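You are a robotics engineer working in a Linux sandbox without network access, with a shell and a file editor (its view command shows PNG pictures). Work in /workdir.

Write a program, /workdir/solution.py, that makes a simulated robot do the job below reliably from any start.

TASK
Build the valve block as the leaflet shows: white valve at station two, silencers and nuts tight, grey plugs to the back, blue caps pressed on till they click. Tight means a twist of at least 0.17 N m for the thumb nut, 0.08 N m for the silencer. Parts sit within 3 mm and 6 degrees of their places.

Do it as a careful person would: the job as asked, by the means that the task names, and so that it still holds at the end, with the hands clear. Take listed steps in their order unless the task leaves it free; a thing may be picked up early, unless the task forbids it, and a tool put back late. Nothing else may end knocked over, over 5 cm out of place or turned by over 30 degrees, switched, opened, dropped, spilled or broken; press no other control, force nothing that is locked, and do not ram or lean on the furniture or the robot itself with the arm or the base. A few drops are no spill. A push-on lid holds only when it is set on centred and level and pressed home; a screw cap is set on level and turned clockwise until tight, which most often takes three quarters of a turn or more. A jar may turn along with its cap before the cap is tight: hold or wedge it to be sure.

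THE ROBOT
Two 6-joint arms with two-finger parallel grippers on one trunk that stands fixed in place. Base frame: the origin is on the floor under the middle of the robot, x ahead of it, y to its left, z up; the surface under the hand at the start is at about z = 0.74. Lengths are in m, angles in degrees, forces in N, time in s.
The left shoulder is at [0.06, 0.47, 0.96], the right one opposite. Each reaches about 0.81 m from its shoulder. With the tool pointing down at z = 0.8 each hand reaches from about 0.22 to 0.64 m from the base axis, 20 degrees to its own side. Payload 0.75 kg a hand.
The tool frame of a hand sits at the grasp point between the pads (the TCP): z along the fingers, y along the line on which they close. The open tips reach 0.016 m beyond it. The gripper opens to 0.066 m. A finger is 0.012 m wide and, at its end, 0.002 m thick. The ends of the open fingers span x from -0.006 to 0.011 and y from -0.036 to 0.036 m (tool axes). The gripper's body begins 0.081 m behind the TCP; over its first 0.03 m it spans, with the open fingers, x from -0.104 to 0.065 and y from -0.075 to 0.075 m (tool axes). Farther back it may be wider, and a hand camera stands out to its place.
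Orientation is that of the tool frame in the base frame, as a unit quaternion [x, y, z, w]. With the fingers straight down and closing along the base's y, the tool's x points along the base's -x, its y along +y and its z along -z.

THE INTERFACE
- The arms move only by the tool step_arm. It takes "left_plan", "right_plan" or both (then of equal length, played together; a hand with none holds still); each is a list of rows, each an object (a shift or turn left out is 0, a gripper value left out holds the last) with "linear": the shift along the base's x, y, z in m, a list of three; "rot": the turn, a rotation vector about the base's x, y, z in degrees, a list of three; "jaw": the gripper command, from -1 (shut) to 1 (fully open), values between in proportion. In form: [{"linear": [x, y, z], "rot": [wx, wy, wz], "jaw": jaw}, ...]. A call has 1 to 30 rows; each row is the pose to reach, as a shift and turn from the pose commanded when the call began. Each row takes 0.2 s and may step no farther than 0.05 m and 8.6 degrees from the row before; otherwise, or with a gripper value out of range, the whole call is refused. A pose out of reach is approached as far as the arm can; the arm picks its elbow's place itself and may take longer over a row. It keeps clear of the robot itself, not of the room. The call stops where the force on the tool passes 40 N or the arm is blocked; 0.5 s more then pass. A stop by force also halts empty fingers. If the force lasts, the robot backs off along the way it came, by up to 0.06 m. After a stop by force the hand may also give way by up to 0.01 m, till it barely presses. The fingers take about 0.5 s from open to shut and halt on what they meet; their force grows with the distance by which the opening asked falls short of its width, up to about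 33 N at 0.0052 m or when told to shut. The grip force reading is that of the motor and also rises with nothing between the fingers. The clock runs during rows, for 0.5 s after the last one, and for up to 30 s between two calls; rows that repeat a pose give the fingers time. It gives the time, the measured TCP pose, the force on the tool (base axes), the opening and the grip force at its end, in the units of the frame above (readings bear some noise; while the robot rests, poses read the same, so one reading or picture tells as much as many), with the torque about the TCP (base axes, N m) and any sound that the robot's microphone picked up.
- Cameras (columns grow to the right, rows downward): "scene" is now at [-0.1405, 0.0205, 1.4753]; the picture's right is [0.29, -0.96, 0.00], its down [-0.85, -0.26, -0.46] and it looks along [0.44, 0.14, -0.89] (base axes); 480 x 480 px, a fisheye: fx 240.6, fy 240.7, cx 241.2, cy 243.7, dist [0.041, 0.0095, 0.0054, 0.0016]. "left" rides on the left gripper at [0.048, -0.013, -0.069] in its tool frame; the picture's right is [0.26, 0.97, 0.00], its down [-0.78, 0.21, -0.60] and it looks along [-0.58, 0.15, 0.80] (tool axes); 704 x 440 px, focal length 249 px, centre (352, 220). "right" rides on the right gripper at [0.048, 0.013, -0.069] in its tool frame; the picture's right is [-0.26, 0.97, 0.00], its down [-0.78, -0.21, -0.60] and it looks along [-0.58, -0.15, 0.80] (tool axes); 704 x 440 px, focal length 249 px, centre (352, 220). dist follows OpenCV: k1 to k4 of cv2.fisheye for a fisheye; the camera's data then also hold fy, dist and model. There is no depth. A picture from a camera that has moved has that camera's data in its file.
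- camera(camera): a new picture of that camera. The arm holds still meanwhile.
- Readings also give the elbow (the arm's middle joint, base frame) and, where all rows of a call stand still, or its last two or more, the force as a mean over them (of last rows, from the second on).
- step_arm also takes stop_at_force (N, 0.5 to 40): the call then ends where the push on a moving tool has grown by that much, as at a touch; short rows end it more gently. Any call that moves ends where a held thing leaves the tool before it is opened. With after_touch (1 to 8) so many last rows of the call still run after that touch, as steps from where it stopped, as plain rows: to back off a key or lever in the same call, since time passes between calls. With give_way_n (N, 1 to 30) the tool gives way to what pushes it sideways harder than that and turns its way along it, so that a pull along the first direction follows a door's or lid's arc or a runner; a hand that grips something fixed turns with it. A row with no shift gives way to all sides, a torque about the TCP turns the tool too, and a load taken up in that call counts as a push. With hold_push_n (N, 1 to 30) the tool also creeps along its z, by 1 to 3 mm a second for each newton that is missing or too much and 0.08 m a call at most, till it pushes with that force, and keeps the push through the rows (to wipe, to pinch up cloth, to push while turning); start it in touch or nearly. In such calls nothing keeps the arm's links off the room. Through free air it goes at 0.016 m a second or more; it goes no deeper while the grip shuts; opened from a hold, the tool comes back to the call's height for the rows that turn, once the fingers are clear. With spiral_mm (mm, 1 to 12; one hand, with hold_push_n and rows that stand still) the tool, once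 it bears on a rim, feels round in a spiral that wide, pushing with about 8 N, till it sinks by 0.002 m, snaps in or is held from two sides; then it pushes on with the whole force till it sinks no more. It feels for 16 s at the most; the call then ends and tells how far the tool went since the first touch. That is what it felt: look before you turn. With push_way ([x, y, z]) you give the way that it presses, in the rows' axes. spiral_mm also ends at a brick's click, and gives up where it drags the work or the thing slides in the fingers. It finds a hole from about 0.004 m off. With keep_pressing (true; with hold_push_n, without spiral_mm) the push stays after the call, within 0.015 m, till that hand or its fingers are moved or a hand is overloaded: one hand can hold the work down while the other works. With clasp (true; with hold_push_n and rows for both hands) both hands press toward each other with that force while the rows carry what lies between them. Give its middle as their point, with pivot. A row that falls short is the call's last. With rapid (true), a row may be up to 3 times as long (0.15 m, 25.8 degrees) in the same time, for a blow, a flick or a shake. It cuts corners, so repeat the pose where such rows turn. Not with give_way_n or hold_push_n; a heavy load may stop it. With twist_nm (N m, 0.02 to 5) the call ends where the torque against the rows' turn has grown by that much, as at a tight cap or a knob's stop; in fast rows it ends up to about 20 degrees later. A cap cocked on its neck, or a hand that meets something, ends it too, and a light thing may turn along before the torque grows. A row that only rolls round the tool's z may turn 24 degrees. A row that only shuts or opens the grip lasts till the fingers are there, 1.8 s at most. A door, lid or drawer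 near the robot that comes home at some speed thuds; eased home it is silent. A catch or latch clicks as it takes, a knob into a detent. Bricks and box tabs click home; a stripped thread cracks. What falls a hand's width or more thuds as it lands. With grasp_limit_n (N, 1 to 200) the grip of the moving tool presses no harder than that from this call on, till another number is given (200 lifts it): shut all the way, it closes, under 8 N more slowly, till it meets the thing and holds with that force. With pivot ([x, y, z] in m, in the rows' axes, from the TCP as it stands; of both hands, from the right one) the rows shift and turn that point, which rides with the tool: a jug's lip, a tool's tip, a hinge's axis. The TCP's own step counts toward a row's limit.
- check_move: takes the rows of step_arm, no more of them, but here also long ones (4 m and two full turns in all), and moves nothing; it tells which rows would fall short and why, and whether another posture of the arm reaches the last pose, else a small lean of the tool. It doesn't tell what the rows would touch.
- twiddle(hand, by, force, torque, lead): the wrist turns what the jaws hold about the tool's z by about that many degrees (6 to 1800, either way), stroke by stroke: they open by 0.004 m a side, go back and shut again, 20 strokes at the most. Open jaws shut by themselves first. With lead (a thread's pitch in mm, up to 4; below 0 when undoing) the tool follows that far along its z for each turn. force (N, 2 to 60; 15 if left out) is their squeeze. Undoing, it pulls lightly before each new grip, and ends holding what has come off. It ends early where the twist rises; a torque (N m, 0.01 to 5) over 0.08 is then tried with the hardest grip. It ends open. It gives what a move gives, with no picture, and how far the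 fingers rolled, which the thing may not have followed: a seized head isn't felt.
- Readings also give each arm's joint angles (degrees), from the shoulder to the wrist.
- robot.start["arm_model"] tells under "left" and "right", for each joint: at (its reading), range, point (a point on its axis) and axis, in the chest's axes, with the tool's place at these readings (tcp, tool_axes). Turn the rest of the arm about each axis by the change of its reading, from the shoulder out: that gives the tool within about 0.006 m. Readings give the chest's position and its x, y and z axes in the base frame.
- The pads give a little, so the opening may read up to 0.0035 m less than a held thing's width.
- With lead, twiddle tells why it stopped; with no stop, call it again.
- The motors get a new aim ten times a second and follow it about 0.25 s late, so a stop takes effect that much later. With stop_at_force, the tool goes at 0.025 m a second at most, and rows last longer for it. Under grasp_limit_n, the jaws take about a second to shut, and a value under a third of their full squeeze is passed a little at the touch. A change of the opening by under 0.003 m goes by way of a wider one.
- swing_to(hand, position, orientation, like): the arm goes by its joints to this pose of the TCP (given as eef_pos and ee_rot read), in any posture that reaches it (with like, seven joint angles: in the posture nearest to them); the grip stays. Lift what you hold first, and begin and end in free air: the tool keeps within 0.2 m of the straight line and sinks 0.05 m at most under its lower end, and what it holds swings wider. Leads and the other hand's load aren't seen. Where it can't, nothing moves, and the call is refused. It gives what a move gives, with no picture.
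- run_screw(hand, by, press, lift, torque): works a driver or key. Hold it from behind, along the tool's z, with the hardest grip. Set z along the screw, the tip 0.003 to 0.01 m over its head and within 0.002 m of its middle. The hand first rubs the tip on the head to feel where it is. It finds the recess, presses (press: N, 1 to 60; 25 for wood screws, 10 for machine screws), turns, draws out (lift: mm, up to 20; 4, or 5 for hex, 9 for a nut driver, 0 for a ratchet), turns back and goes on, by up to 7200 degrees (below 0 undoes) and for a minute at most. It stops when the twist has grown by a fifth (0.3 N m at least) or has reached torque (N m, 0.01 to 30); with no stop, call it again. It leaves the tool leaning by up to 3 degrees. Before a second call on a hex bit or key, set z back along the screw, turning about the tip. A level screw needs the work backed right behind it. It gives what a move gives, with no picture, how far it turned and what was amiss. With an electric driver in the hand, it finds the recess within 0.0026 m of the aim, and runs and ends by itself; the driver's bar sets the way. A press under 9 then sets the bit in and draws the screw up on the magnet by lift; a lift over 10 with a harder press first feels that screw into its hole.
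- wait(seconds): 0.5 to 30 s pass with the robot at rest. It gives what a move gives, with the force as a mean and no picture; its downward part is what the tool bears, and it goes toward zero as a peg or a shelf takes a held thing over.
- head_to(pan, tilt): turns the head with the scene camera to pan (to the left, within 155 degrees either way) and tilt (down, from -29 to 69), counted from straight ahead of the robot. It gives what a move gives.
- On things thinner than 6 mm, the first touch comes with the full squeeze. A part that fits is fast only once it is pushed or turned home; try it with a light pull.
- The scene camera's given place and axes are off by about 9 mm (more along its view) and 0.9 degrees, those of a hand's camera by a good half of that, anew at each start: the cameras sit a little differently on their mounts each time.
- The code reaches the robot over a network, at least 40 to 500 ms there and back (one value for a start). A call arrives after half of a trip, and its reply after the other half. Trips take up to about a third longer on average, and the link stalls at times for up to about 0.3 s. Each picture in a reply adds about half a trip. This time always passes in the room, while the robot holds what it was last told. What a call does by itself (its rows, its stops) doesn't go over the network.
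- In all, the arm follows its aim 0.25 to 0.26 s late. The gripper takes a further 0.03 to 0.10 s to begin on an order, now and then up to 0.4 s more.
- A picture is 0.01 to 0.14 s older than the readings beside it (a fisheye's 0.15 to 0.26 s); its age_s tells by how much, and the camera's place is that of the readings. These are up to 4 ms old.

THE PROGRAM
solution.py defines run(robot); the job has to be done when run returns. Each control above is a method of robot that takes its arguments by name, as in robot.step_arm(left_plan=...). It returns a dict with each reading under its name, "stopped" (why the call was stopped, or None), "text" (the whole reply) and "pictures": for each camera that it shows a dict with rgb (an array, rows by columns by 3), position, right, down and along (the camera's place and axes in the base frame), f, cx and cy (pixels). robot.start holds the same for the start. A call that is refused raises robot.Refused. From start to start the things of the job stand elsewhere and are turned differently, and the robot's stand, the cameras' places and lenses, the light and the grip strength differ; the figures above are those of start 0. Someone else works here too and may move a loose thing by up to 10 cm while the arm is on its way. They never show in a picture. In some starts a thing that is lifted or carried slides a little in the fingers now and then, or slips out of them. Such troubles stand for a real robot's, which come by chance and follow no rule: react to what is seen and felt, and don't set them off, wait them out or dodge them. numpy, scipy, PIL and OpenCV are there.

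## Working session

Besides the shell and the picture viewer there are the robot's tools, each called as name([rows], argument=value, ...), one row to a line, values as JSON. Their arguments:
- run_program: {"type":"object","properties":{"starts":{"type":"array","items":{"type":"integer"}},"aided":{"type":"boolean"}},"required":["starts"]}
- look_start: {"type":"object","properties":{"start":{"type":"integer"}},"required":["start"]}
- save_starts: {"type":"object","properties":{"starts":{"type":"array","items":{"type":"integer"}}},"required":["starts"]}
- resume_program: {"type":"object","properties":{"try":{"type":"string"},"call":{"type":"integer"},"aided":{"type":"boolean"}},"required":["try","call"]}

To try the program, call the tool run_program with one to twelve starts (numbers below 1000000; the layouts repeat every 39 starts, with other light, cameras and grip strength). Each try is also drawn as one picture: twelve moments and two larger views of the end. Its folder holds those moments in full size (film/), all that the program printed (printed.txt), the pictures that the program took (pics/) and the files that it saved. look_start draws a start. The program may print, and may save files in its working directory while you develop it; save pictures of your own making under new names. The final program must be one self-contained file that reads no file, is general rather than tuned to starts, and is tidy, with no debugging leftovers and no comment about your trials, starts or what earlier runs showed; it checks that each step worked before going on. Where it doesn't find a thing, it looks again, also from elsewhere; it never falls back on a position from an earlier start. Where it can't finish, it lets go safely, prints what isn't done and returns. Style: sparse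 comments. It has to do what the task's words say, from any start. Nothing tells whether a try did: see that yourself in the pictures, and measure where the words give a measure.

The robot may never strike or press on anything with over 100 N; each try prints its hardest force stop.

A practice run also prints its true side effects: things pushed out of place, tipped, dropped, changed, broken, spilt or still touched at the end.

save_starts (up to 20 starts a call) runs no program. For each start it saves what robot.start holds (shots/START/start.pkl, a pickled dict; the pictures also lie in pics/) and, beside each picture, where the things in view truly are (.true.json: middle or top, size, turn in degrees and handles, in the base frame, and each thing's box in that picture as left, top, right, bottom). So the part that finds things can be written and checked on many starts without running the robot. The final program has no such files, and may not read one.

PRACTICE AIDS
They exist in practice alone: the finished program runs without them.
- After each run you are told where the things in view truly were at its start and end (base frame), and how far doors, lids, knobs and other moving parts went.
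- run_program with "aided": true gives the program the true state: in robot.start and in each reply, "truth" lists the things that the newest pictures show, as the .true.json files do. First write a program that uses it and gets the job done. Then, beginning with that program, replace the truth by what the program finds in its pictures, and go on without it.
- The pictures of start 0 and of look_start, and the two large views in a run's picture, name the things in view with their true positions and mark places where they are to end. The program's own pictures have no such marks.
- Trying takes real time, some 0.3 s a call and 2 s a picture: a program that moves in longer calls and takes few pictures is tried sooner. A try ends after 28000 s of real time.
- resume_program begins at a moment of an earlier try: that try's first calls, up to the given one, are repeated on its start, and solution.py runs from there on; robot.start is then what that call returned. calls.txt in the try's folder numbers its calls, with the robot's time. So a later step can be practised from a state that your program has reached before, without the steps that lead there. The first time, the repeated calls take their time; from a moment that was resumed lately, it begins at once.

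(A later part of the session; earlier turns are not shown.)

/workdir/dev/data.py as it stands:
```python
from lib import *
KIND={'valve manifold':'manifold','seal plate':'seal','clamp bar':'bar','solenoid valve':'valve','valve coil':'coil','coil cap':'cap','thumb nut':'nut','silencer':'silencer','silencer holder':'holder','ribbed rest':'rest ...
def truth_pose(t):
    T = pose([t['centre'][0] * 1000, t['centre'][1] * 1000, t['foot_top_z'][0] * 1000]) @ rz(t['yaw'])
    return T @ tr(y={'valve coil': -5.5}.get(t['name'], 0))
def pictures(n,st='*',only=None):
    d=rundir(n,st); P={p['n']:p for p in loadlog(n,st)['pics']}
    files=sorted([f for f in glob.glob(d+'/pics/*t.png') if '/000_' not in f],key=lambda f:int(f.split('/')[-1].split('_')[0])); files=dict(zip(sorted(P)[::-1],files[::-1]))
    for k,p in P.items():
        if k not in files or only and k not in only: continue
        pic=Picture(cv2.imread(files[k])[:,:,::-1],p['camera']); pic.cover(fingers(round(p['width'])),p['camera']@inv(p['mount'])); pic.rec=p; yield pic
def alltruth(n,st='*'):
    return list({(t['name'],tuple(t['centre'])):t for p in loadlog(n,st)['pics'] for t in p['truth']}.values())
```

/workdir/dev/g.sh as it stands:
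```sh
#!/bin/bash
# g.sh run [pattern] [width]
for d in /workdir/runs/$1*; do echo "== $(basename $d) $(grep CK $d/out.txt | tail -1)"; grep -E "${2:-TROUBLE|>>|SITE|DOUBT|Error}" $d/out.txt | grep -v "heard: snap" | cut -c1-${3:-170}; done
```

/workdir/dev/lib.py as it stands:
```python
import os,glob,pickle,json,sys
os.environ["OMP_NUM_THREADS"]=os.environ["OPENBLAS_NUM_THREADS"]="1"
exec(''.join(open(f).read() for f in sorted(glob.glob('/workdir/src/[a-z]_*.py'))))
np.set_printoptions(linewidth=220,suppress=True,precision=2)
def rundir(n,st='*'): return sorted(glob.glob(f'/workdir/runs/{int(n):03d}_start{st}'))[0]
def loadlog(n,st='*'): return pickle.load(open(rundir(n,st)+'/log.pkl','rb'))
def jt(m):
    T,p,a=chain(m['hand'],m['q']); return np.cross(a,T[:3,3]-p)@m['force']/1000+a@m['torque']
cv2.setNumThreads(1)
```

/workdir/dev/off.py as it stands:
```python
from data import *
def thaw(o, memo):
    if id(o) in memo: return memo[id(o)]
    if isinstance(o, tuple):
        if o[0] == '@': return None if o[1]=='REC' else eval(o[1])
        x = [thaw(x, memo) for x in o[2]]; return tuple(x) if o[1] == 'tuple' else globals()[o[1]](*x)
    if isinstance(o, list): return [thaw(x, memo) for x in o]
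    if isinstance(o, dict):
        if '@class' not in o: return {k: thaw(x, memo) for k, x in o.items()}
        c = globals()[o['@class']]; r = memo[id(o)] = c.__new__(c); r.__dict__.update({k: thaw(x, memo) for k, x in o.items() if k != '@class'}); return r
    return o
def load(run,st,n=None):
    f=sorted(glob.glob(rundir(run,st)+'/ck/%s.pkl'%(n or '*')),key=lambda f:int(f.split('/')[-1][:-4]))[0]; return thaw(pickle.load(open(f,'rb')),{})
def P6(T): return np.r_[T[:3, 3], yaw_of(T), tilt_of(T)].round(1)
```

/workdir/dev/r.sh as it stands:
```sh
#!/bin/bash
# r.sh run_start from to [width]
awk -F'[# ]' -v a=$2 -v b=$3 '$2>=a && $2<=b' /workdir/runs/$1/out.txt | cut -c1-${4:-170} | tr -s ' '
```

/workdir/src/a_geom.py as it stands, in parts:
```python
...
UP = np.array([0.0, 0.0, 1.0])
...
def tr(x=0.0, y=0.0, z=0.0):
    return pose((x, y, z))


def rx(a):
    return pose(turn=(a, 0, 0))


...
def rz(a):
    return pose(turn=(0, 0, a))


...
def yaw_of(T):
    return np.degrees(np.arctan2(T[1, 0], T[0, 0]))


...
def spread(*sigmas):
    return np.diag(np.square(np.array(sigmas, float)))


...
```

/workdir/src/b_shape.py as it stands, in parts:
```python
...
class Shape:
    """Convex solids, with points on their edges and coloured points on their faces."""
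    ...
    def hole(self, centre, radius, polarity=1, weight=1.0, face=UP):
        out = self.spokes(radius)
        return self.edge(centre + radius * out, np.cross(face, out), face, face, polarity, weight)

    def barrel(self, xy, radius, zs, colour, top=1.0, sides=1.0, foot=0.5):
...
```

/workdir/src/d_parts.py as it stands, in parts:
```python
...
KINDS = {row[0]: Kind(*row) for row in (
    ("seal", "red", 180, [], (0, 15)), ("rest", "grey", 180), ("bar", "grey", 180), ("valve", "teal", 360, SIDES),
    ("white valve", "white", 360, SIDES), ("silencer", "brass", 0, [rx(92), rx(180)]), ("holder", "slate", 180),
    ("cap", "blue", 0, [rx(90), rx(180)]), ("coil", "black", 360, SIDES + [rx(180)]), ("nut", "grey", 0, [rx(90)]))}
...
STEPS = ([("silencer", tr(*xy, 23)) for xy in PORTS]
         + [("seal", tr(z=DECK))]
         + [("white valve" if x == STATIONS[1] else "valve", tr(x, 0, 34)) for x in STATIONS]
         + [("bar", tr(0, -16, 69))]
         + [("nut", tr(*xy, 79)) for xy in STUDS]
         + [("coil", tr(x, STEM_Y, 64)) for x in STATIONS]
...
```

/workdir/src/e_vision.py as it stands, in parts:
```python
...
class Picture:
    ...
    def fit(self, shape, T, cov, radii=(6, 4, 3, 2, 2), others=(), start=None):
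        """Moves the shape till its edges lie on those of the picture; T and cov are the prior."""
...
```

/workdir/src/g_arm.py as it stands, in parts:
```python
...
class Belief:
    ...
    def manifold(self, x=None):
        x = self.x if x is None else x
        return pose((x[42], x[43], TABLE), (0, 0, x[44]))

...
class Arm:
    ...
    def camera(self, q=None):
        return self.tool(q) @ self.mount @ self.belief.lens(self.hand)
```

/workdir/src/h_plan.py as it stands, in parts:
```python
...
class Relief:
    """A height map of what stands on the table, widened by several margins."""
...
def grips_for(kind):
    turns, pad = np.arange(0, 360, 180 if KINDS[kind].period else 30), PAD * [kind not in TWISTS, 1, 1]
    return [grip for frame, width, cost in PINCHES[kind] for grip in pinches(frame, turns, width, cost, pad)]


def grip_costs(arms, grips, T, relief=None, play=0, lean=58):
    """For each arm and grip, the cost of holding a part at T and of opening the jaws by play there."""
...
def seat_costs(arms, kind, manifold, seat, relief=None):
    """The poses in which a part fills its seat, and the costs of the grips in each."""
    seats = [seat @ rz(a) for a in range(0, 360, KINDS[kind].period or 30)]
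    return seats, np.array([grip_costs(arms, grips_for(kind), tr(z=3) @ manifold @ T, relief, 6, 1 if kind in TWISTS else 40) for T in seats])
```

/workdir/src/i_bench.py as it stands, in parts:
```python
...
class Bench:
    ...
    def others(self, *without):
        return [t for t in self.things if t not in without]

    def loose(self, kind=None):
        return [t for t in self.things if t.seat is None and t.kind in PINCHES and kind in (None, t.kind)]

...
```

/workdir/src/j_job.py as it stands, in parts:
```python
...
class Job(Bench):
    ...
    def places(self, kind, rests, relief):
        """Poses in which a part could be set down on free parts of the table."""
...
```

run_program(starts=[8,0,14], aided=true)

```text
start 8: the program ran to its end; ended at 2470 s after 1382 calls; force stops 0; side effects: none; picture: runs/038_start8/film.png
truly, at the start (base frame, m): valve manifold middle [0.412, -0.042, 0.785], turned -92.0 degrees; seal plate middle [0.53, -0.37, 0.757], turned -86.0 degrees; clamp bar middle [0.46, -0.375, 0.76], turned -86.0 degrees; solenoid valve middle [0.498, 0.251, 0.772], turned 105.0 degrees; valve coil middle [0.485, 0.175, 0.754], turned -140.0 degrees; solenoid valve middle [0.526, 0.091, 0.772], turned 73.0 degrees; valve coil middle [0.414, 0.352, 0.754], turned 113.0 degrees; solenoid valve middle [0.351, 0.255, 0.772], turned 174.0 degrees; valve coil middle [0.277, 0.354, 0.754], turned 50.0 degrees; solenoid valve middle [0.594, 0.364, 0.772], turned 6.0 degrees; valve coil middle [0.662, 0.242, 0.754], turned -177.0 degrees; coil cap middle [0.293, 0.127, 0.746], turned -172.0 degrees; coil cap middle [0.247, -0.035, 0.746], turned 103.0 degrees; coil cap middle [0.27, -0.072, 0.746], turned 100.0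 degrees; coil cap middle [0.306, -0.041, 0.746], turned 92.0 degrees; thumb nut middle [0.299, -0.13, 0.747], turned -33.0 degrees
truly, at the end (base frame, m): valve manifold middle [0.402, -0.043, 0.785], turned -93.0 degrees; seal plate middle [0.402, -0.043, 0.772], turned -93.0 degrees; clamp bar middle [0.386, -0.042, 0.813], turned -93.0 degrees; solenoid valve middle [0.398, -0.103, 0.806], turned -93.0 degrees; valve coil middle [0.485, 0.175, 0.754], turned -140.0 degrees; solenoid valve middle [0.403, -0.023, 0.806], turned -94.0 degrees; valve coil middle [0.414, 0.352, 0.754], turned 113.0 degrees; solenoid valve middle [0.405, 0.017, 0.806], turned -93.0 degrees; valve coil middle [0.277, 0.354, 0.754], turned 50.0 degrees; solenoid valve middle [0.401, -0.063, 0.806], turned -93.0 degrees; valve coil middle [0.662, 0.242, 0.754], turned -177.0 degrees; thumb nut middle [0.391, 0.056, 0.825], turned 111.0 degrees; silencer middle [0.417, 0.09, 0.782], turned -92.0 degrees; silencer middle [0.402, -0.177, 0.782], turned 61.0 degrees; ribbed rest middle [0.505, -0.372, 0.747], turned -86.0 degrees; silencer holder middle [0.368, -0.291, 0.747], turned -120.0 degrees
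Trouble: the nut wasn't lifted.
Trouble: the arm was stopped on its way.
Trouble: the nut doesn't go on.
Trouble: the nut isn't where it was.
Trouble: the nut doesn't go on.
Trouble: the nut doesn't go on.
Trouble: the nut doesn't go on.
Trouble: the nut doesn't go on.
Trouble: the nut wasn't lifted.

start 0: the program ran to its end; ended at 1909 s after 1155 calls; force stops 0; side effects: none; picture: runs/038_start0/film.png
truly, at the start (base frame, m): valve manifold middle [0.514, 0.014, 0.785], turned -101.0 degrees; seal plate middle [0.583, -0.327, 0.757], turned -113.0 degrees; clamp bar middle [0.519, -0.3, 0.76], turned -113.0 degrees; solenoid valve middle [0.537, 0.294, 0.772], turned 94.0 degrees; valve coil middle [0.495, 0.35, 0.754], turned 102.0 degrees; solenoid valve middle [0.364, 0.109, 0.772], turned -13.0 degrees; valve coil middle [0.444, 0.239, 0.754], turned 161.0 degrees; solenoid valve middle [0.534, 0.395, 0.772], turned -98.0 degrees; valve coil middle [0.371, 0.345, 0.754], turned 30.0 degrees; solenoid valve middle [0.497, 0.512, 0.772], turned 0.0 degrees; valve coil middle [0.291, 0.157, 0.754], turned -68.0 degrees; coil cap middle [0.33, 0.202, 0.746], turned -66.0 degrees; coil cap middle [0.308, 0.113, 0.746], turned 161.0 degrees; coil cap middle [0.281, -0.006, 0.746], turned -160.0 degrees; coil cap middle [0.398, -0.036, 0.746], turned -162.0 degrees; thumb nut middle [0.309, -0.08, 0.747], turned -165.0 degrees
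truly, at the end (base frame, m): valve manifold middle [0.405, 0.04, 0.785], turned -85.0 degrees; seal plate middle [0.406, 0.04, 0.772], turned -85.0 degrees; clamp bar middle [0.39, 0.039, 0.813], turned -85.0 degrees; solenoid valve middle [0.407, 0.019, 0.806], turned -85.0 degrees; valve coil middle [0.425, 0.021, 0.818], turned -86.0 degrees; solenoid valve middle [0.404, 0.059, 0.806], turned -85.0 degrees; valve coil middle [0.421, 0.061, 0.818], turned -85.0 degrees; solenoid valve middle [0.4, 0.099, 0.806], turned -85.0 degrees; solenoid valve middle [0.411, -0.02, 0.806], turned -85.0 degrees; valve coil middle [0.418, 0.1, 0.818], turned -85.0 degrees; coil cap middle [0.419, 0.021, 0.838], turned -91.0 degrees; coil cap middle [0.412, 0.1, 0.838], turned -155.0 degrees; coil cap middle [0.416, 0.06, 0.838], turned -156.0 degrees; thumb nut middle [0.38, 0.136, 0.825], turned -14.0 degrees; silencer middle [0.4, 0.174, 0.782], turned 8.0 degrees

start 14: the program ran to its end; ended at 1291 s after 646 calls; force stops 0; side effects: none; picture: runs/038_start14/film.png
truly, at the start (base frame, m): valve manifold middle [0.584, 0.024, 0.785], turned -93.0 degrees; seal plate middle [0.627, -0.302, 0.757], turned -78.0 degrees; clamp bar middle [0.559, -0.317, 0.76], turned -78.0 degrees; solenoid valve middle [0.466, 0.308, 0.772], turned 93.0 degrees; valve coil middle [0.454, 0.403, 0.754], turned 137.0 degrees; solenoid valve middle [0.57, 0.261, 0.772], turned 40.0 degrees; valve coil middle [0.341, 0.035, 0.754], turned 56.0 degrees; solenoid valve middle [0.676, 0.279, 0.772], turned 41.0 degrees; valve coil middle [0.488, 0.259, 0.754], turned 63.0 degrees; solenoid valve middle [0.577, 0.355, 0.772], turned 36.0 degrees; valve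 coil middle [0.435, 0.19, 0.754], turned 144.0 degrees; coil cap middle [0.357, 0.082, 0.746], turned -92.0 degrees; coil cap middle [0.47, 0.132, 0.746], turned -112.0 degrees; coil cap middle [0.477, 0.034, 0.746], turned 40.0 degrees; coil cap middle [0.425, 0.028, 0.746], turned -69.0 degrees; thumb nut middle [0.459, -0.143, 0.747], turned 62.0 degrees
truly, at the end (base frame, m): valve manifold middle [0.445, 0.056, 0.785], turned -88.0 degrees; seal plate middle [0.592, -0.067, 0.742], turned -120.0 degrees; clamp bar middle [0.559, -0.317, 0.76], turned -78.0 degrees; solenoid valve middle [0.466, 0.308, 0.772], turned 93.0 degrees; valve coil middle [0.454, 0.403, 0.754], turned 137.0 degrees; solenoid valve middle [0.57, 0.261, 0.772], turned 40.0 degrees; valve coil middle [0.341, 0.035, 0.754], turned 56.0 degrees; solenoid valve middle [0.676, 0.279, 0.772], turned 41.0 degrees; valve coil middle [0.488, 0.259, 0.754], turned 63.0 degrees; solenoid valve middle [0.577, 0.355, 0.772], turned 36.0 degrees; valve coil middle [0.504, 0.37, 0.754], turned -91.0 degrees; coil cap middle [0.357, 0.082, 0.746], turned -92.0 degrees; coil cap middle [0.353, -0.059, 0.746], turned 40.0 degrees; coil cap middle [0.343, -0.019, 0.746], turned -69.0 degrees; thumb nut middle [0.459, -0.143, 0.747], turned 62.0 degrees; silencer middle [0.459, -0.078, 0.782], turned -9.0 degrees
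Trouble: there is no way to handle a part.
Trouble: there is no way to handle a part.
Trouble: there is no way to handle a part.
Trouble: there is no way to handle a part.
Trouble: there is no way to handle a part.
Trouble: there is no way to handle a part.
Trouble: there is no way to handle a part.
Trouble: there is no way to handle a part.
Trouble: there is no way to handle a part.
```

```bash
cd /workdir/dev; ./g.sh 038 'TROUBLE|>>|DOUBT|Error|TIGHT|bad hold|found' 200 | grep -v "no way to" | head -70
```

```text
== 038_start0 #1148 CK end 1889 cpu 169
#42   found rest 0.56 [ 558. -321.  741.   67.    0.]
#42   found silencer 0.51 [ 291. -259.  749.  -51.   92.]
#273   TIGHT True [0.18, 0.17]
#417   TIGHT True [0.11, 0.13, 0.1, 0.19, 0.17]
#765   TIGHT True [0.04, 0.1, 0.11, 0.16, 0.32, 0.32]
#880   TIGHT True [0.37, 0.4]
#1152 DOUBTFUL []
== 038_start14 #559 CK  952 cpu 106
#42   found rest 0.53 [ 608. -308.  740.  102.    0.]
#42   found holder 0.57 [ 384. -222.  739.   76.    0.]
#167    >> step_arm ['stopped in row 11 (left hand): the held thing left the tool']
#344   TIGHT True [0.18, 0.22]
#554   TIGHT True [0.1, 0.02, 0.13, 0.18, 0.17]
#587   found seal 0.89 [594. -67. 740.  60.   0.]
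#595   found seal 0.93 [594. -67. 740.  60.   0.]
#603   found seal 0.88 [594. -67. 740.  60.   0.]
#611   found seal 0.92 [594. -67. 740.  60.   0.]
#619   found seal 0.92 [594. -67. 740.  60.   0.]
#627   found seal 0.9 [594. -67. 740.  60.   0.]
#635   found seal 0.93 [594. -67. 740.  60.   0.]
#643   found seal 0.92 [594. -67. 740.  60.   0.]
#643 TROUBLE too many attempts have failed
== 038_start8 #712 CK  1230 cpu 128
#42   found rest 0.56 [ 515. -368.  740.   95.    0.]
#42   found valve 0.59 [604. 364. 739.   5.   0.]
#42   found holder 0.56 [ 379. -285.  739.   61.    0.]
#42   found coil 0.55 [428. 356. 739. 113.   0.]
#175   TIGHT True [0.13, 0.14, 0.12, 0.09, 0.06, 0.06, 0.22, 0.14, 0.19]
#241   TIGHT True [0.21, 0.27]
#707   TIGHT True [0.12, 0.17, 0.17, 0.2, 0.12, 0.24, 0.17, 0.17, 0.14, 0.18, 0.2, 0.18, 0.23, 0.18, 0.12, 0.18, 0.16, 0.16, 0.15, 0.21, 0.14, 0.07, 0.41, 0.44]
#725 TROUBLE the nut wasn't lifted
#726    >> step_arm ['stopped in row 1 (right hand): the held thing left the tool']
#726 TROUBLE the arm was stopped on its way
#735   found nut 0.65 [ 222. -127.  740.    0.    0.]
#855 TROUBLE the nut doesn't go on
#874 TROUBLE the nut isn't where it was
#880   found nut 0.61 [ 257. -201.  740.    0.    0.]
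#1001 TROUBLE the nut doesn't go on
#1114 TROUBLE the nut doesn't go on
#1230 TROUBLE the nut doesn't go on
#1351 TROUBLE the nut doesn't go on
#1380 TROUBLE the nut wasn't lifted
#1380 TROUBLE too many attempts have failed
#1381    >> step_arm ['stopped in row 1 (right hand): the held thing left the tool']
```

```bash
cd /workdir/dev && ./r.sh 038_start8 712 1001 190 | grep -v "manifold right"
```

```text
#712 SITS nut 0.77 [-0.2 0.2 -0.5 -0. 0.1] truth [ -98.3 -16.2 78. -156. 0. ]
#712 CK 1230 cpu 128
#712 MOVE nut right w 24 [ 247. -166. 740. -0. 0.] lean 0 -> seat 98.0 lean 0 [ 47. 31. 89. -5. 62. -11.]
#716 locate True 0.82 [ 2.1 -0.4 -0.1 -0. 0.1 0. ]
#725 TROUBLE the nut wasn't lifted
#726 >> step_arm ['stopped in row 1 (right hand): the held thing left the tool']
#726 TROUBLE the arm was stopped on its way
#735 found nut 0.65 [ 222. -127. 740. 0. 0.]
#735 SITE [411.6 -42. 740. -93.2 0. ]
#735 MOVE nut right w 24 [ 222. -127. 740. 0. 0.] lean 15 -> [ 270. -210. 740. 60. 0.] lean 15 [ 55. 30. 112. -8. 54. -5.]
#738 locate True 0.73 [ 0.2 0.1 -2.4 -0. 0. 0. ]
#747 picked True 0.63 w 22.9 [ 0.4 0. -1.7 -0.1 0.8 0. ]
#749 held 0.63 [-0. 0.2 0.8 0.1 -1.5 -0. ]
#760 MOVE nut right w 24 [ 271. -211. 740. 60. 0.] lean 0 -> seat 98.0 lean 0 [ 47. 31. 89. -5. 62. -11.]
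#763 locate True 0.6 [-0.3 0.6 -2.5 0.1 0. -0. ]
#770 picked True 0.58 w 22.9 [ 1.3 0. 1.5 -0.3 0.6 0. ]
#772 held 0.56 [-0.9 0.1 0.3 -0. 1.4 -0. ]
#772 at [ -2.6 3. 27.3 -60.5 2.4] truth [ -2.1 2. 30. -126. 179. ] F [1. 2. 4.]
#781 at [ -0.4 0.1 -4.2 -60.4 0.8] truth [ -1. -0.9 -1. -126. 178. ] F [2. 1. 6.]
#788 at [ -0.8 1.5 26.6 -61.8 0.1] truth [ -1.1 1.1 30. -128. 179. ] F [2. 1. 3.]
#796 at [ 0.5 -0.4 -4.6 -61.7 0.4] truth [ 0. -0.9 -1. -128. 179. ] F [1. 1. 4.]
#803 at [ 1.6 -1.4 28.8 -61.9 0.5] truth [-196.3 -0.2 -1. -156. 0. ] F [2. 2. 3.]
#811 held 0.55 [-1.3 -0.4 -1.1 -0.1 -0.1 0.1]
#811 at [ -2.1 2.5 6.1 -62.2 1. ] truth [ -2.2 3. 6. -130. 163. ] F [ 3. 1. 12.]
#814 at [ 0.4 -3.3 30.4 -61.5 0.7] truth [-196.3 -0.2 -1. -156. 0. ] F [2. 1. 3.]
#822 held 0.55 [ 2.1 0.3 1. 0.2 -1.9 -0.1]
#822 at [ -0.9 1.6 0.1 -61.4 1.2] truth [ -1. 0.1 1. -129. 162. ] F [2. 4. 9.]
#829 held 0.5 [ 0.1 0. -0.2 0.1 -1.1 -0. ]
#829 at [ -1. 0.5 26.2 -61. 2.9] truth [ -1. 0.1 27. -129. 162. ] F [3. 1. 3.]
#836 home 7 [ -0.1 -2.1 -14.2 1.2 -2.6 0. ] [-0.4 1.1 -2.3 0.3 -0.2 0.2]
#841 held 0.46 [ 0.2 -0.1 -0.1 -0. 0.8 0. ]
#841 at [ -0.7 1.7 -0.3 -61. 1.4] truth [ 0. 0.1 2. -128. 168. ] F [4. 2. 4.]
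#848 held 0.56 [ 0.1 0.4 -0.1 0.3 -2.6 -0.1]
#848 at [ -0.2 -0.7 27.4 -59.7 1.9] truth [ 0.1 -1.9 28. -127. 170. ] F [-0. -2. 2.]
#854 held 0.52 [ 0.1 0.1 -0.7 0. -3.2 -0. ]
#854 at [ -1.5 -0.4 9.9 -59.7 3.1] truth [ -1.9 -2. 10. -127. 172. ] F [1. 1. 7.]
#855 TROUBLE the nut doesn't go on
#859 held 0.47 [ 1.7 0.1 0.9 0.1 -0.9 -0. ]
#871 SITE [412. -42.1 740. -93.3 0. ]
#871 MOVE nut right w 24 [ 270. -140. 740. 60. 0.] lean 0 -> seat 98.0 lean 0 [ 47. 31. 89. -5. 62. -11.]
#874 TROUBLE the nut isn't where it was
#880 found nut 0.61 [ 257. -201. 740. 0. 0.]
#880 SITE [412. -42.1 740. -93.2 0. ]
#880 MOVE nut right w 24 [ 257. -201. 740. 0. 0.] lean 0 -> seat 98.0 lean 0 [ 47. 31. 89. -5. 62. -11.]
#883 locate True 0.52 [-0.5 -0.2 -0.1 -0. -0. -0. ]
#898 picked True 0.38 w 22.9 [-1. 0. 0.5 -0.2 0.2 0. ]
#901 held 0.52 [-0.8 0.1 0.7 -0. 2.7 -0. ]
#901 at [ 0.7 -1.2 25.9 -90.7 3.1] truth [ 1.2 -3.8 27. -98. 179. ] F [-0. -0. 2.]
#908 home 7 [ 1.2 0.6 -13.9 -0.9 3. -0. ] [ 0.6 -0.5 -4. -0. 0.1 -0.2]
#913 at [ -0.3 0.9 -2.6 -90.6 0.9] truth [ 0. -0.9 -1. -98. 178. ] F [1. 2. 6.]
#920 held 0.54 [ 0.7 0.1 0.4 -0.2 -1.1 -0. ]
#920 at [ -0.2 2.4 26.4 -92. 0.6] truth [ -0.1 1.1 28. -97. 177. ] F [2. 2. 3.]
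#927 at [ -0.2 0.2 -3.2 -92. 0.7] truth [ 0. -0.9 -1. -97. 178. ] F [4. 1. 6.]
#934 at [ 1.1 0.2 27.7 -91.8 0.2] truth [ 1. -0.8 30. -97. 178. ] F [0. 1. 2.]
#945 home 11 [ 1.2 1.7 -15.7 0.2 0.1 0. ] [-0.1 -0.1 -1.8 0.3 0.6 -0.1]
#949 at [ 0. 0.1 -3.2 -91.6 0.9] truth [ 0. -0.9 -1. -96. 177. ] F [-4. -5. 2.]
#956 at [ -1.7 -1.4 29.2 -91.8 0.1] truth [ -1.9 -3. 32. -96. 178. ] F [2. 1. 4.]
#964 at [ 0.2 -0.5 -3.1 -91.7 1.2] truth [ 0.1 -1.9 0. -97. 180. ] F [4. 3. 4.]
#971 held 0.5 [ 1.5 0.2 1.3 0.1 0.5 -0.1]
#971 at [ -0.3 -0.4 27.5 -92. 0.7] truth [ 0.1 -1.9 30. -98. 179. ] F [2. 1. 4.]
#978 home 7 [ 0.9 -1.4 -15.5 -0.1 0.7 -0. ] [-0.7 -0.2 -3.7 0.2 0.1 -0. ]
#983 at [ 0.4 0.3 -3.4 -92.2 0.5] truth [ 0. -0.9 -1. -98. 179. ] F [4. 4. 4.]
#990 held 0.52 [ 0.1 0.1 -0.5 -0. -1.4 -0. ]
#990 at [ 0.1 -2.3 28.3 -91.9 1. ] truth [-196.3 -0.2 -1. -156. 0. ] F [2. 2. 4.]
#997 at [ -0.2 0. -2.7 -91.9 0.4] truth [ 0.1 -1.9 0. -97. 178. ] F [ 1. -2. 3.]
#1001 TROUBLE the nut doesn't go on
```

```bash
cd /workdir/dev && ./r.sh 038_start14 255 590 170 | grep -v "manifold \(right\|left\)\|no way seal"
```

```text
#258 locate True 0.73 [-0.4 0.1 -1.7 0. -0. 0. ]
#266 picked True 0.57 w 15.2 [-0.9 -0. -1.5 -0. 0.2 0. ]
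#269 at [ -0.6 -1.2 24.3 -58.4 0.2] truth None F [ 1. -2. 3.]
#278 home 9 [ 1.2 -0.6 -17.3 0.1 0.2 0. ] [-0. 0.4 -2.5 0.1 -0.1 0.2]
#281 at [ 2.3 2. 6. -58.5 0.7] truth None F [ 2. -1. 11.]
#284 at [ 1.1 -0.5 24. -58.3 0.4] truth None F [ 2. -2. 4.]
#291 at [ 0. -0.3 3.4 -58.5 0.6] truth None F [-5. 2. 15.]
#318 home 9 [ 0.9 0.9 -0.2 0.4 -0.4 0.2] [ 0.2 -1. -2.1 0. -0.2 0.2]
#332 roll {'twist_nm': 0.07} -44 -0.02 14.8 torque grew by the amount aske
#344 TIGHT True [0.18, 0.22]
#349 SITS silencer 0.79 [ 0.1 -0.2 -0. -0. 0.2] truth [250.8 -82.7 7. 162. 0. ]
#349 CK 644 cpu 94
#349 MOVE silencer right w 16 [ 396. -201. 740. -0. 0.] lean 0 -> seat 134.0 lean 0 [43. 54. 52. 3. 74. 10.]
#353 locate True 0.7 [-5.5 3.2 0.7 0.1 0. -0. ]
#360 picked False 0.29 w 40.0 
#360 MOVE silencer right w 16 [ 390. -198. 741. -0. 0.] lean 0 -> seat 134.0 lean 0 [43. 54. 52. 3. 74. 10.]
#363 locate True 0.72 [-0.5 -0.4 1.6 0.1 0. -0. ]
#370 picked False 0.33 w 40.0 
#370 MOVE silencer right w 16 [ 390. -199. 742. -0. 0.] lean 0 -> seat 134.0 lean 0 [43. 54. 52. 3. 74. 10.]
#373 locate True 0.77 [ 0.5 0.7 -1.6 0.1 0. -0. ]
#381 picked False 0.31 w 40.0 
#381 MOVE silencer right w 16 [ 390. -198. 741. -0. 0.] lean 0 -> seat 134.0 lean 0 [43. 54. 52. 3. 74. 10.]
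#384 locate True 0.72 [ 0. -0.1 0. 0.2 0. -0. ]
#391 picked False 0.29 w 40.0 
#391 MOVE silencer right w 16 [ 390. -198. 741. -0. 0.] lean 0 -> seat 134.0 lean 0 [43. 54. 52. 3. 74. 10.]
#394 locate True 0.71 [ 0.1 0.1 -0. 0.1 -0. 0. ]
#402 picked False 0.34 w 40.0 
#402 MOVE silencer right w 16 [ 390. -198. 740. -0. 0.] lean 1 -> seat 134.0 lean 0 [43. 54. 52. 3. 74. 10.]
#405 locate True 0.75 [ 0.1 0. 0.1 0.1 -0. 0. ]
#411 picked False 0.31 w 40.0 
#411 MOVE silencer right w 16 [ 390. -198. 741. -0. 1.] lean 1 -> seat 134.0 lean 0 [43. 54. 52. 3. 74. 10.]
#414 locate True 0.73 [-0.1 -0.1 -0. 0.1 -0. 0. ]
#421 picked False 0.35 w 40.0 
#421 MOVE silencer right w 16 [ 390. -198. 741. -0. 1.] lean 1 -> seat 134.0 lean 0 [43. 54. 52. 3. 74. 10.]
#424 locate True 0.71 [-0.8 0.3 1.6 -0. 0. 0. ]
#432 picked True 0.36 w 15.2 [-1.6 0. -0.3 -0.3 0.4 0. ]
#434 held 0.53 [-0.2 -0.2 -0.7 -0. -1.5 0.1]
#434 at [ 1.9 -4.4 22.5 -100. 1.3] truth [ -0.1 0.7 28. -24. 1. ] F [-2. -3. 3.]
#444 home 10 [ 4.2 2.2 -15.5 1.1 -0.6 -0. ] [ 1.3 -0.3 -1.8 0.3 0.1 0.1]
#448 held 0.6 [ 0.5 -0.1 -0.3 0.1 -2.3 0.1]
#448 at [ -1.5 0.9 1.6 -100. 1.7] truth [ -2.7 5.9 7. -24. 0. ] F [ 5. 4. 12.]
#455 at [ 0.8 -1.9 22.2 -100.8 3.4] truth [ -0.9 3.7 27. -25. 1. ] F [-3. -3. 2.]
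#462 home 7 [ 1.8 1. -15.2 1.4 -3.1 -0. ] [ 0.1 -0.3 -3.9 0.3 0.3 -0.1]
#466 at [ -0.8 -0.5 1.8 -100.7 0.4] truth [ -1.9 3.8 6. -25. 3. ] F [-4. -5. 11.]
#473 at [ -1.9 0.4 22.5 -99.6 0.2] truth [ -2.9 3.9 27. -24. 2. ] F [1. 0. 3.]
#480 held 0.5 [ 0.6 -0.2 -0.1 -0.1 1.3 0.1]
#480 at [ -3.7 4.8 1.4 -99.7 2.4] truth [ -3.6 6.9 7. -24. 2. ] F [ 5. 5. 12.]
#483 at [ -0.1 1.1 22.6 -99.7 2.3] truth [ 0.1 2.7 27. -24. 3. ] F [3. 2. 4.]
#492 held 0.48 [ 0.1 0. 0.1 -0.1 0. -0. ]
#492 at [ -0.2 -1.6 -0.8 -99.5 0.5] truth [ -0.1 0.7 3. -23. 6. ] F [-9. -8. 11.]
#530 home 8 [-1.1 -1.5 -0.8 0.2 0.3 0.1] [-0.3 -0.9 -3.1 0.1 0.3 0.2]
#539 roll {'twist_nm': 0.07} -112 -0.17 14.8 torque grew by the amount aske
#554 TIGHT True [0.1, 0.02, 0.13, 0.18, 0.17]
#559 SITS silencer 0.68 [ 0.1 0.1 -0.3 0. 0.2] truth [134.4 9.3 23. 79. 0. ]
#559 CK 952 cpu 106
#559 MOVE seal right w 56 [ 633. -303. 754. 102. 0.] lean 23 -> [590. -70. 740. 60. 0.] lean 23 [ 34. 65. 44. 12. 50. 149.]
#562 locate True 0.99 [ 1.1 3.1 -0.5 -0.2 -0.1 0. ]
#570 picked True 0.86 w 54.8 [ 0.4 0. -0.9 0.3 0.1 0. ]
#572 held 0.86 [ 0.9 -0.1 -1.1 -0.1 0.3 0.1]
#579 TROUBLE there is no way to handle a part
#587 found seal 0.89 [594. -67. 740. 60. 0.]
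#587 SITE [447.7 55.5 740. -87.7 0. ]
#587 TROUBLE there is no way to handle a part
```

```bash
cd /workdir/dev && cat > /tmp/t.py <<'EOF'
from off import *
job=load('038',14,559)
g=grips_for('seal'); t=job.loose('seal')[0]
def desc(c): return [[(k//96, k%96//48, (k%48)*7.5-180, round(c[a,k])) for k in np.flatnonzero(np.isfinite(c[a])).tolist()] for a in (0,1)]
print('pick',desc(grip_costs(job.arms,g,t.T,Relief(job.others(t)),12)))
seats,ends=seat_costs(job.arms,'seal',job.manifold.T,STEPS[2][1],Relief(job.things))
print('seat',desc(ends[0]))
seats,ends=seat_costs(job.arms,'seal',job.manifold.T,STEPS[2][1])
print('seat free',desc(ends[0])[1])
for p in ((590,-70),(594,-67)): print('table',desc(grip_costs(job.arms,g,tr(*p,740)@rz(60),Relief(job.others(t)),12)))
pl=job.places('seal',KINDS['seal'].rests,Relief(job.things)); print([P6(T)[[0,1,3]].tolist() for T in pl if 0<=yaw_of(T)<179])
EOF
python - < /tmp/t.py; python show.py 038:8 4 2 716 738 763 883 722 744 767 901 crop=250,130,450,330 plain; ls ../runs/038_start8/pics | wc -l
```

```text
pick [[], [(2, 0, -30.0, 35), (2, 0, -22.5, 17), (2, 0, -15.0, 14), (2, 0, -7.5, 12), (2, 0, 0.0, 12), (2, 0, 7.5, 14), (2, 0, 15.0, 28), (2, 1, -15.0, 23), (2, 1, -7.5, 14), (2, 1, 0.0, 12), (2, 1, 7.5, 12), (2, 1, 15.0, 14), (2, 1, 22.5, 18)]]
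seat [[(0, 0, -22.5, 8), (0, 0, -15.0, 2), (0, 0, -7.5, 1), (0, 0, 0.0, 2), (0, 0, 7.5, 10), (0, 1, -7.5, 8), (0, 1, 0.0, 2), (0, 1, 7.5, 1), (0, 1, 15.0, 3), (1, 0, -7.5, 7), (1, 0, 0.0, 7), (1, 0, 7.5, 12), (1, 1, -7.5, 11), (1, 1, 0.0, 7), (1, 1, 7.5, 7), (2, 0, -7.5, 7), (2, 0, 0.0, 9), (2, 1, -7.5, 18), (2, 1, 0.0, 9), (2, 1, 7.5, 7)], [(0, 1, -22.5, 17)]]
seat free [(0, 0, 22.5, 12), (0, 0, 30.0, 11), (0, 0, 37.5, 15), (0, 1, -37.5, 15), (0, 1, -30.0, 11), (0, 1, -22.5, 14), (1, 0, 22.5, 16), (1, 0, 30.0, 16), (1, 0, 37.5, 21), (1, 1, -37.5, 21), (1, 1, -30.0, 16), (1, 1, -22.5, 17), (2, 0, 22.5, 29), (2, 0, 30.0, 18), (2, 0, 37.5, 21), (2, 1, -37.5, 21), (2, 1, -30.0, 19), (3, 0, 15.0, 30), (3, 0, 22.5, 29), (3, 0, 30.0, 33), (3, 0, 37.5, 38), (3, 1, -37.5, 37), (3, 1, -30.0, 32), (3, 1, -22.5, 29), (3, 1, -15.0, 31), (4, 0, 37.5, 41), (4, 1, -37.5, 41)]
table [[], []]
table [[], []]
[[580.0, 0.0, 60.0], [580.0, 0.0, 90.0], [580.0, 0.0, 120.0], [590.0, 70.0, 0.0], [590.0, 70.0, 60.0], [590.0, 70.0, 90.0], [590.0, 70.0, 120.0], [590.0, -70.0, 60.0], [590.0, -70.0, 90.0], [590.0, -70.0, 120.0], [650.0, -10.0, 60.0], [650.0, -10.0, 90.0], [650.0, -10.0, 120.0], [570.0, 140.0, 90.0], [570.0, 140.0, 120.0], [660.0, 60.0, 60.0], [660.0, 60.0, 90.0], [610.0, -30.0, 0.0], [610.0, -30.0, 30.0], [610.0, -30.0, 60.0], [610.0, -30.0, 90.0], [610.0, -30.0, 120.0], [610.0, -30.0, 150.0], [610.0, 30.0, 0.0], [610.0, 30.0, 30.0], [610.0, 30.0, 60.0], [610.0, 30.0, 90.0], [610.0, 30.0, 120.0], [610.0, 30.0, 150.0], [560.0, 40.0, 90.0], [560.0, -40.0, 90.0]]
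418
```

View /tmp/a.png

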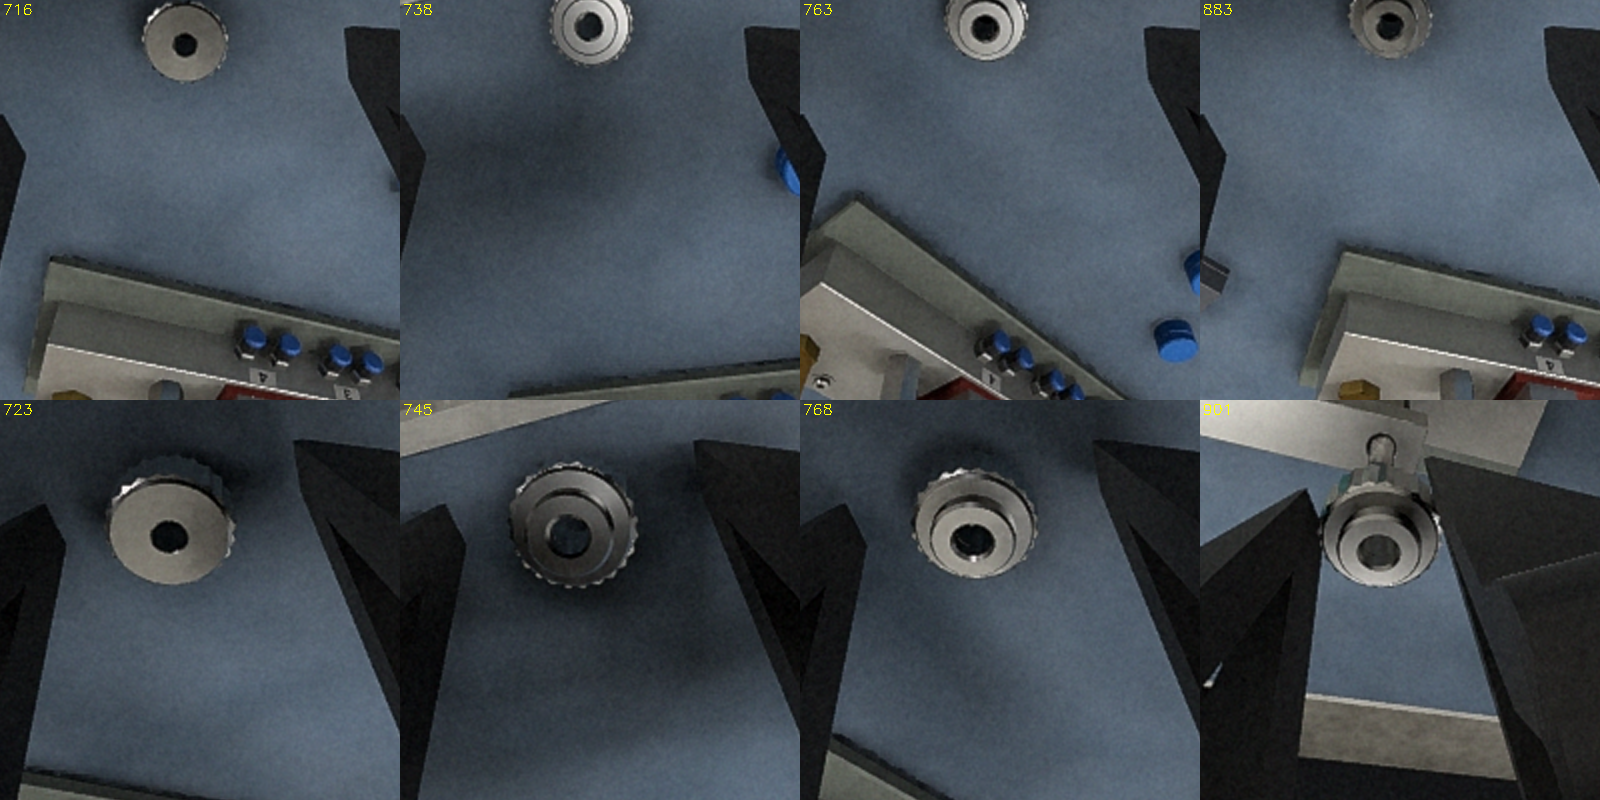

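```bash
cd /workdir/dev && ls; ls ../shots | tr '\n' ' '; ls ../shots/14 ../shots/14/pics; python - <<'EOF'
import json,glob,collections
for s in range(39):
    seen={}
    for f in glob.glob(f'/workdir/shots/{s}/**/*.true.json',recursive=True):
        d=json.load(open(f)); d=d['things'] if isinstance(d,dict) else d
        for t in d: seen[(t['name'],tuple(t['centre']))]=t
    c=collections.Counter(k[0] for k in seen)
    print(s,len(seen),[(round(t['foot_top_z'][0]*1000),t['tilt']) for t in seen.values() if t['name']=='silencer'],end=' | ')
EOF
```

```text
arm0.py
c_kin_old.py
cal1.pkl
cal1.py
cal2.py
cal3.py
cal4.py
calls.py
cals.pkl
col.py
data.py
det.py
det2.py
dims.py
ed.py
ex1.py
ex2.py
ex3.py
ex_common.py
fing.py
fit0.py
fr.py
fr2.py
g.sh
harness.py
jac.py
kin0.py
lib.py
ls.py
man.py
mk.sh
mont.py
mv.py
o.sh
off.py
ov.py
parts0.py
r.sh
reach.py
rec.py
sc.py
show.py
slips.py
t1.py
top.py
zoom.py
0 1 10 11 12 13 14 15 16 17 18 19 2 20 21 22 23 24 25 26 27 28 29 3 30 31 32 33 34 35 36 37 38 4 5 6 7 8 9 ../shots/14:
pics
start.pkl

../shots/14/pics:
000_left.json
000_left.png
000_left.true.json
000_right.json
000_right.png
000_right.true.json
000_scene.json
000_scene.png
000_scene.true.json
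0 16 [] | 1 16 [] | 2 16 [(747, 0)] | 3 16 [] | 4 16 [] | 5 16 [(740, 0)] | 6 16 [] | 7 16 [(739, 91), (740, 0)] | 8 16 [] | 9 16 [(740, 0)] | 10 16 [(740, 0)] | 11 16 [] | 12 16 [] | 13 16 [] | 14 16 [] | 15 16 [(740, 0)] | 16 16 [] | 17 16 [(740, 0)] | 18 16 [] | 19 16 [(735, 91)] | 20 16 [] | 21 16 [] | 22 16 [] | 23 16 [] | 24 16 [] | 25 16 [(747, 0)] | 26 16 [(735, 91)] | 27 16 [] | 28 16 [(740, 0)] | 29 16 [] | 30 16 [] | 31 15 [(740, 0)] | 32 16 [(747, 0)] | 33 16 [(740, 0)] | 34 16 [] | 35 16 [(740, 0)] | 36 16 [] | 37 16 [] | 38 16 [] | 
```

```bash
cd /workdir/dev && cat > /tmp/t.py <<'EOF'
from off import *
P=list(pictures('038',8,[716,723,738,745,763,768,883,890,772,901,735,731]))
def nut(rb,hb,rh,rc):
    s = Shape(1.5).barrel((0, 0), 11.65, (hb+1, 12.6), None, 0.3, 0.6, 0.3).hole((0, 0, 14), 10.7, 0)
    s.barrel((0,0),rb,(0,hb),None,0,0.3,2).hole((0,0,hb),rc,0,0.5,-UP)
    s.spacing = 0.7
    return s.hole((0, 0, 14), 3.15).hole((0,0,0),rh,face=-UP)
res=[]
def poses(p):
    c=[T for k,T,m,h in p.rec['things'] if k=='nut' and not m]
    f=[p.camera@x[2] for x in p.rec['fits'] if x[0]=='nut']
    return (f or c)[-1:] 
for a in itertools.product((6.7,7,7.3,7.6),(2,2.5,3,3.5),(3.2,3.5),(10.7,)):
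    s=nut(*a); q=[]
    for p in P:
        if p.rec['n']>730:
            for T in poses(p):
                T=T@tr(z=14)@rx(180); q.append(max(p.fit(s,tr(z=dz)@T,spread(3,3,2,2,2,1),(5,4,3,2,2,2)).quality for dz in (0,2)))
    res.append((round(np.mean(q),3),a,np.round(q,2)))
for r in sorted(res,key=lambda r:-r[0])[:5]: print(r)
s=nut(*max(res,key=lambda r:r[0])[1])
for p in P:
    for T in poses(p): print(p.rec['n'],[round(max(p.fit(s,tr(z=dz)@T@F,spread(3,3,2,2,2,1),(5,4,3,2,2,2)).quality for dz in (0,2)),2) for F in (np.eye(4),tr(z=14)@rx(180))])
EOF
python - < /tmp/t.py | sed 's/np.float64//g'
```

```text
((0.709), (7, 3.5, 3.5, 10.7), array([0.85, 0.61, 0.88, 0.65, 0.63, 0.74, 0.6 ]))
((0.694), (7, 3, 3.5, 10.7), array([0.84, 0.61, 0.86, 0.59, 0.58, 0.74, 0.64]))
((0.69), (7.3, 3.5, 3.5, 10.7), array([0.76, 0.64, 0.87, 0.67, 0.56, 0.79, 0.55]))
((0.687), (7.3, 3, 3.5, 10.7), array([0.76, 0.59, 0.83, 0.67, 0.57, 0.78, 0.61]))
((0.683), (7.6, 3, 3.5, 10.7), array([0.76, 0.65, 0.75, 0.69, 0.64, 0.68, 0.62]))
716 [(0.81), (0.29)]
723 [(0.86), (0.28)]
738 [(0.71), (0.85)]
745 [(0.62), (0.61)]
763 [(0.64), (0.88)]
768 [(0.61), (0.65)]
772 [(0.58), (0.63)]
883 [(0.54), (0.74)]
901 [(0.54), (0.6)]
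```

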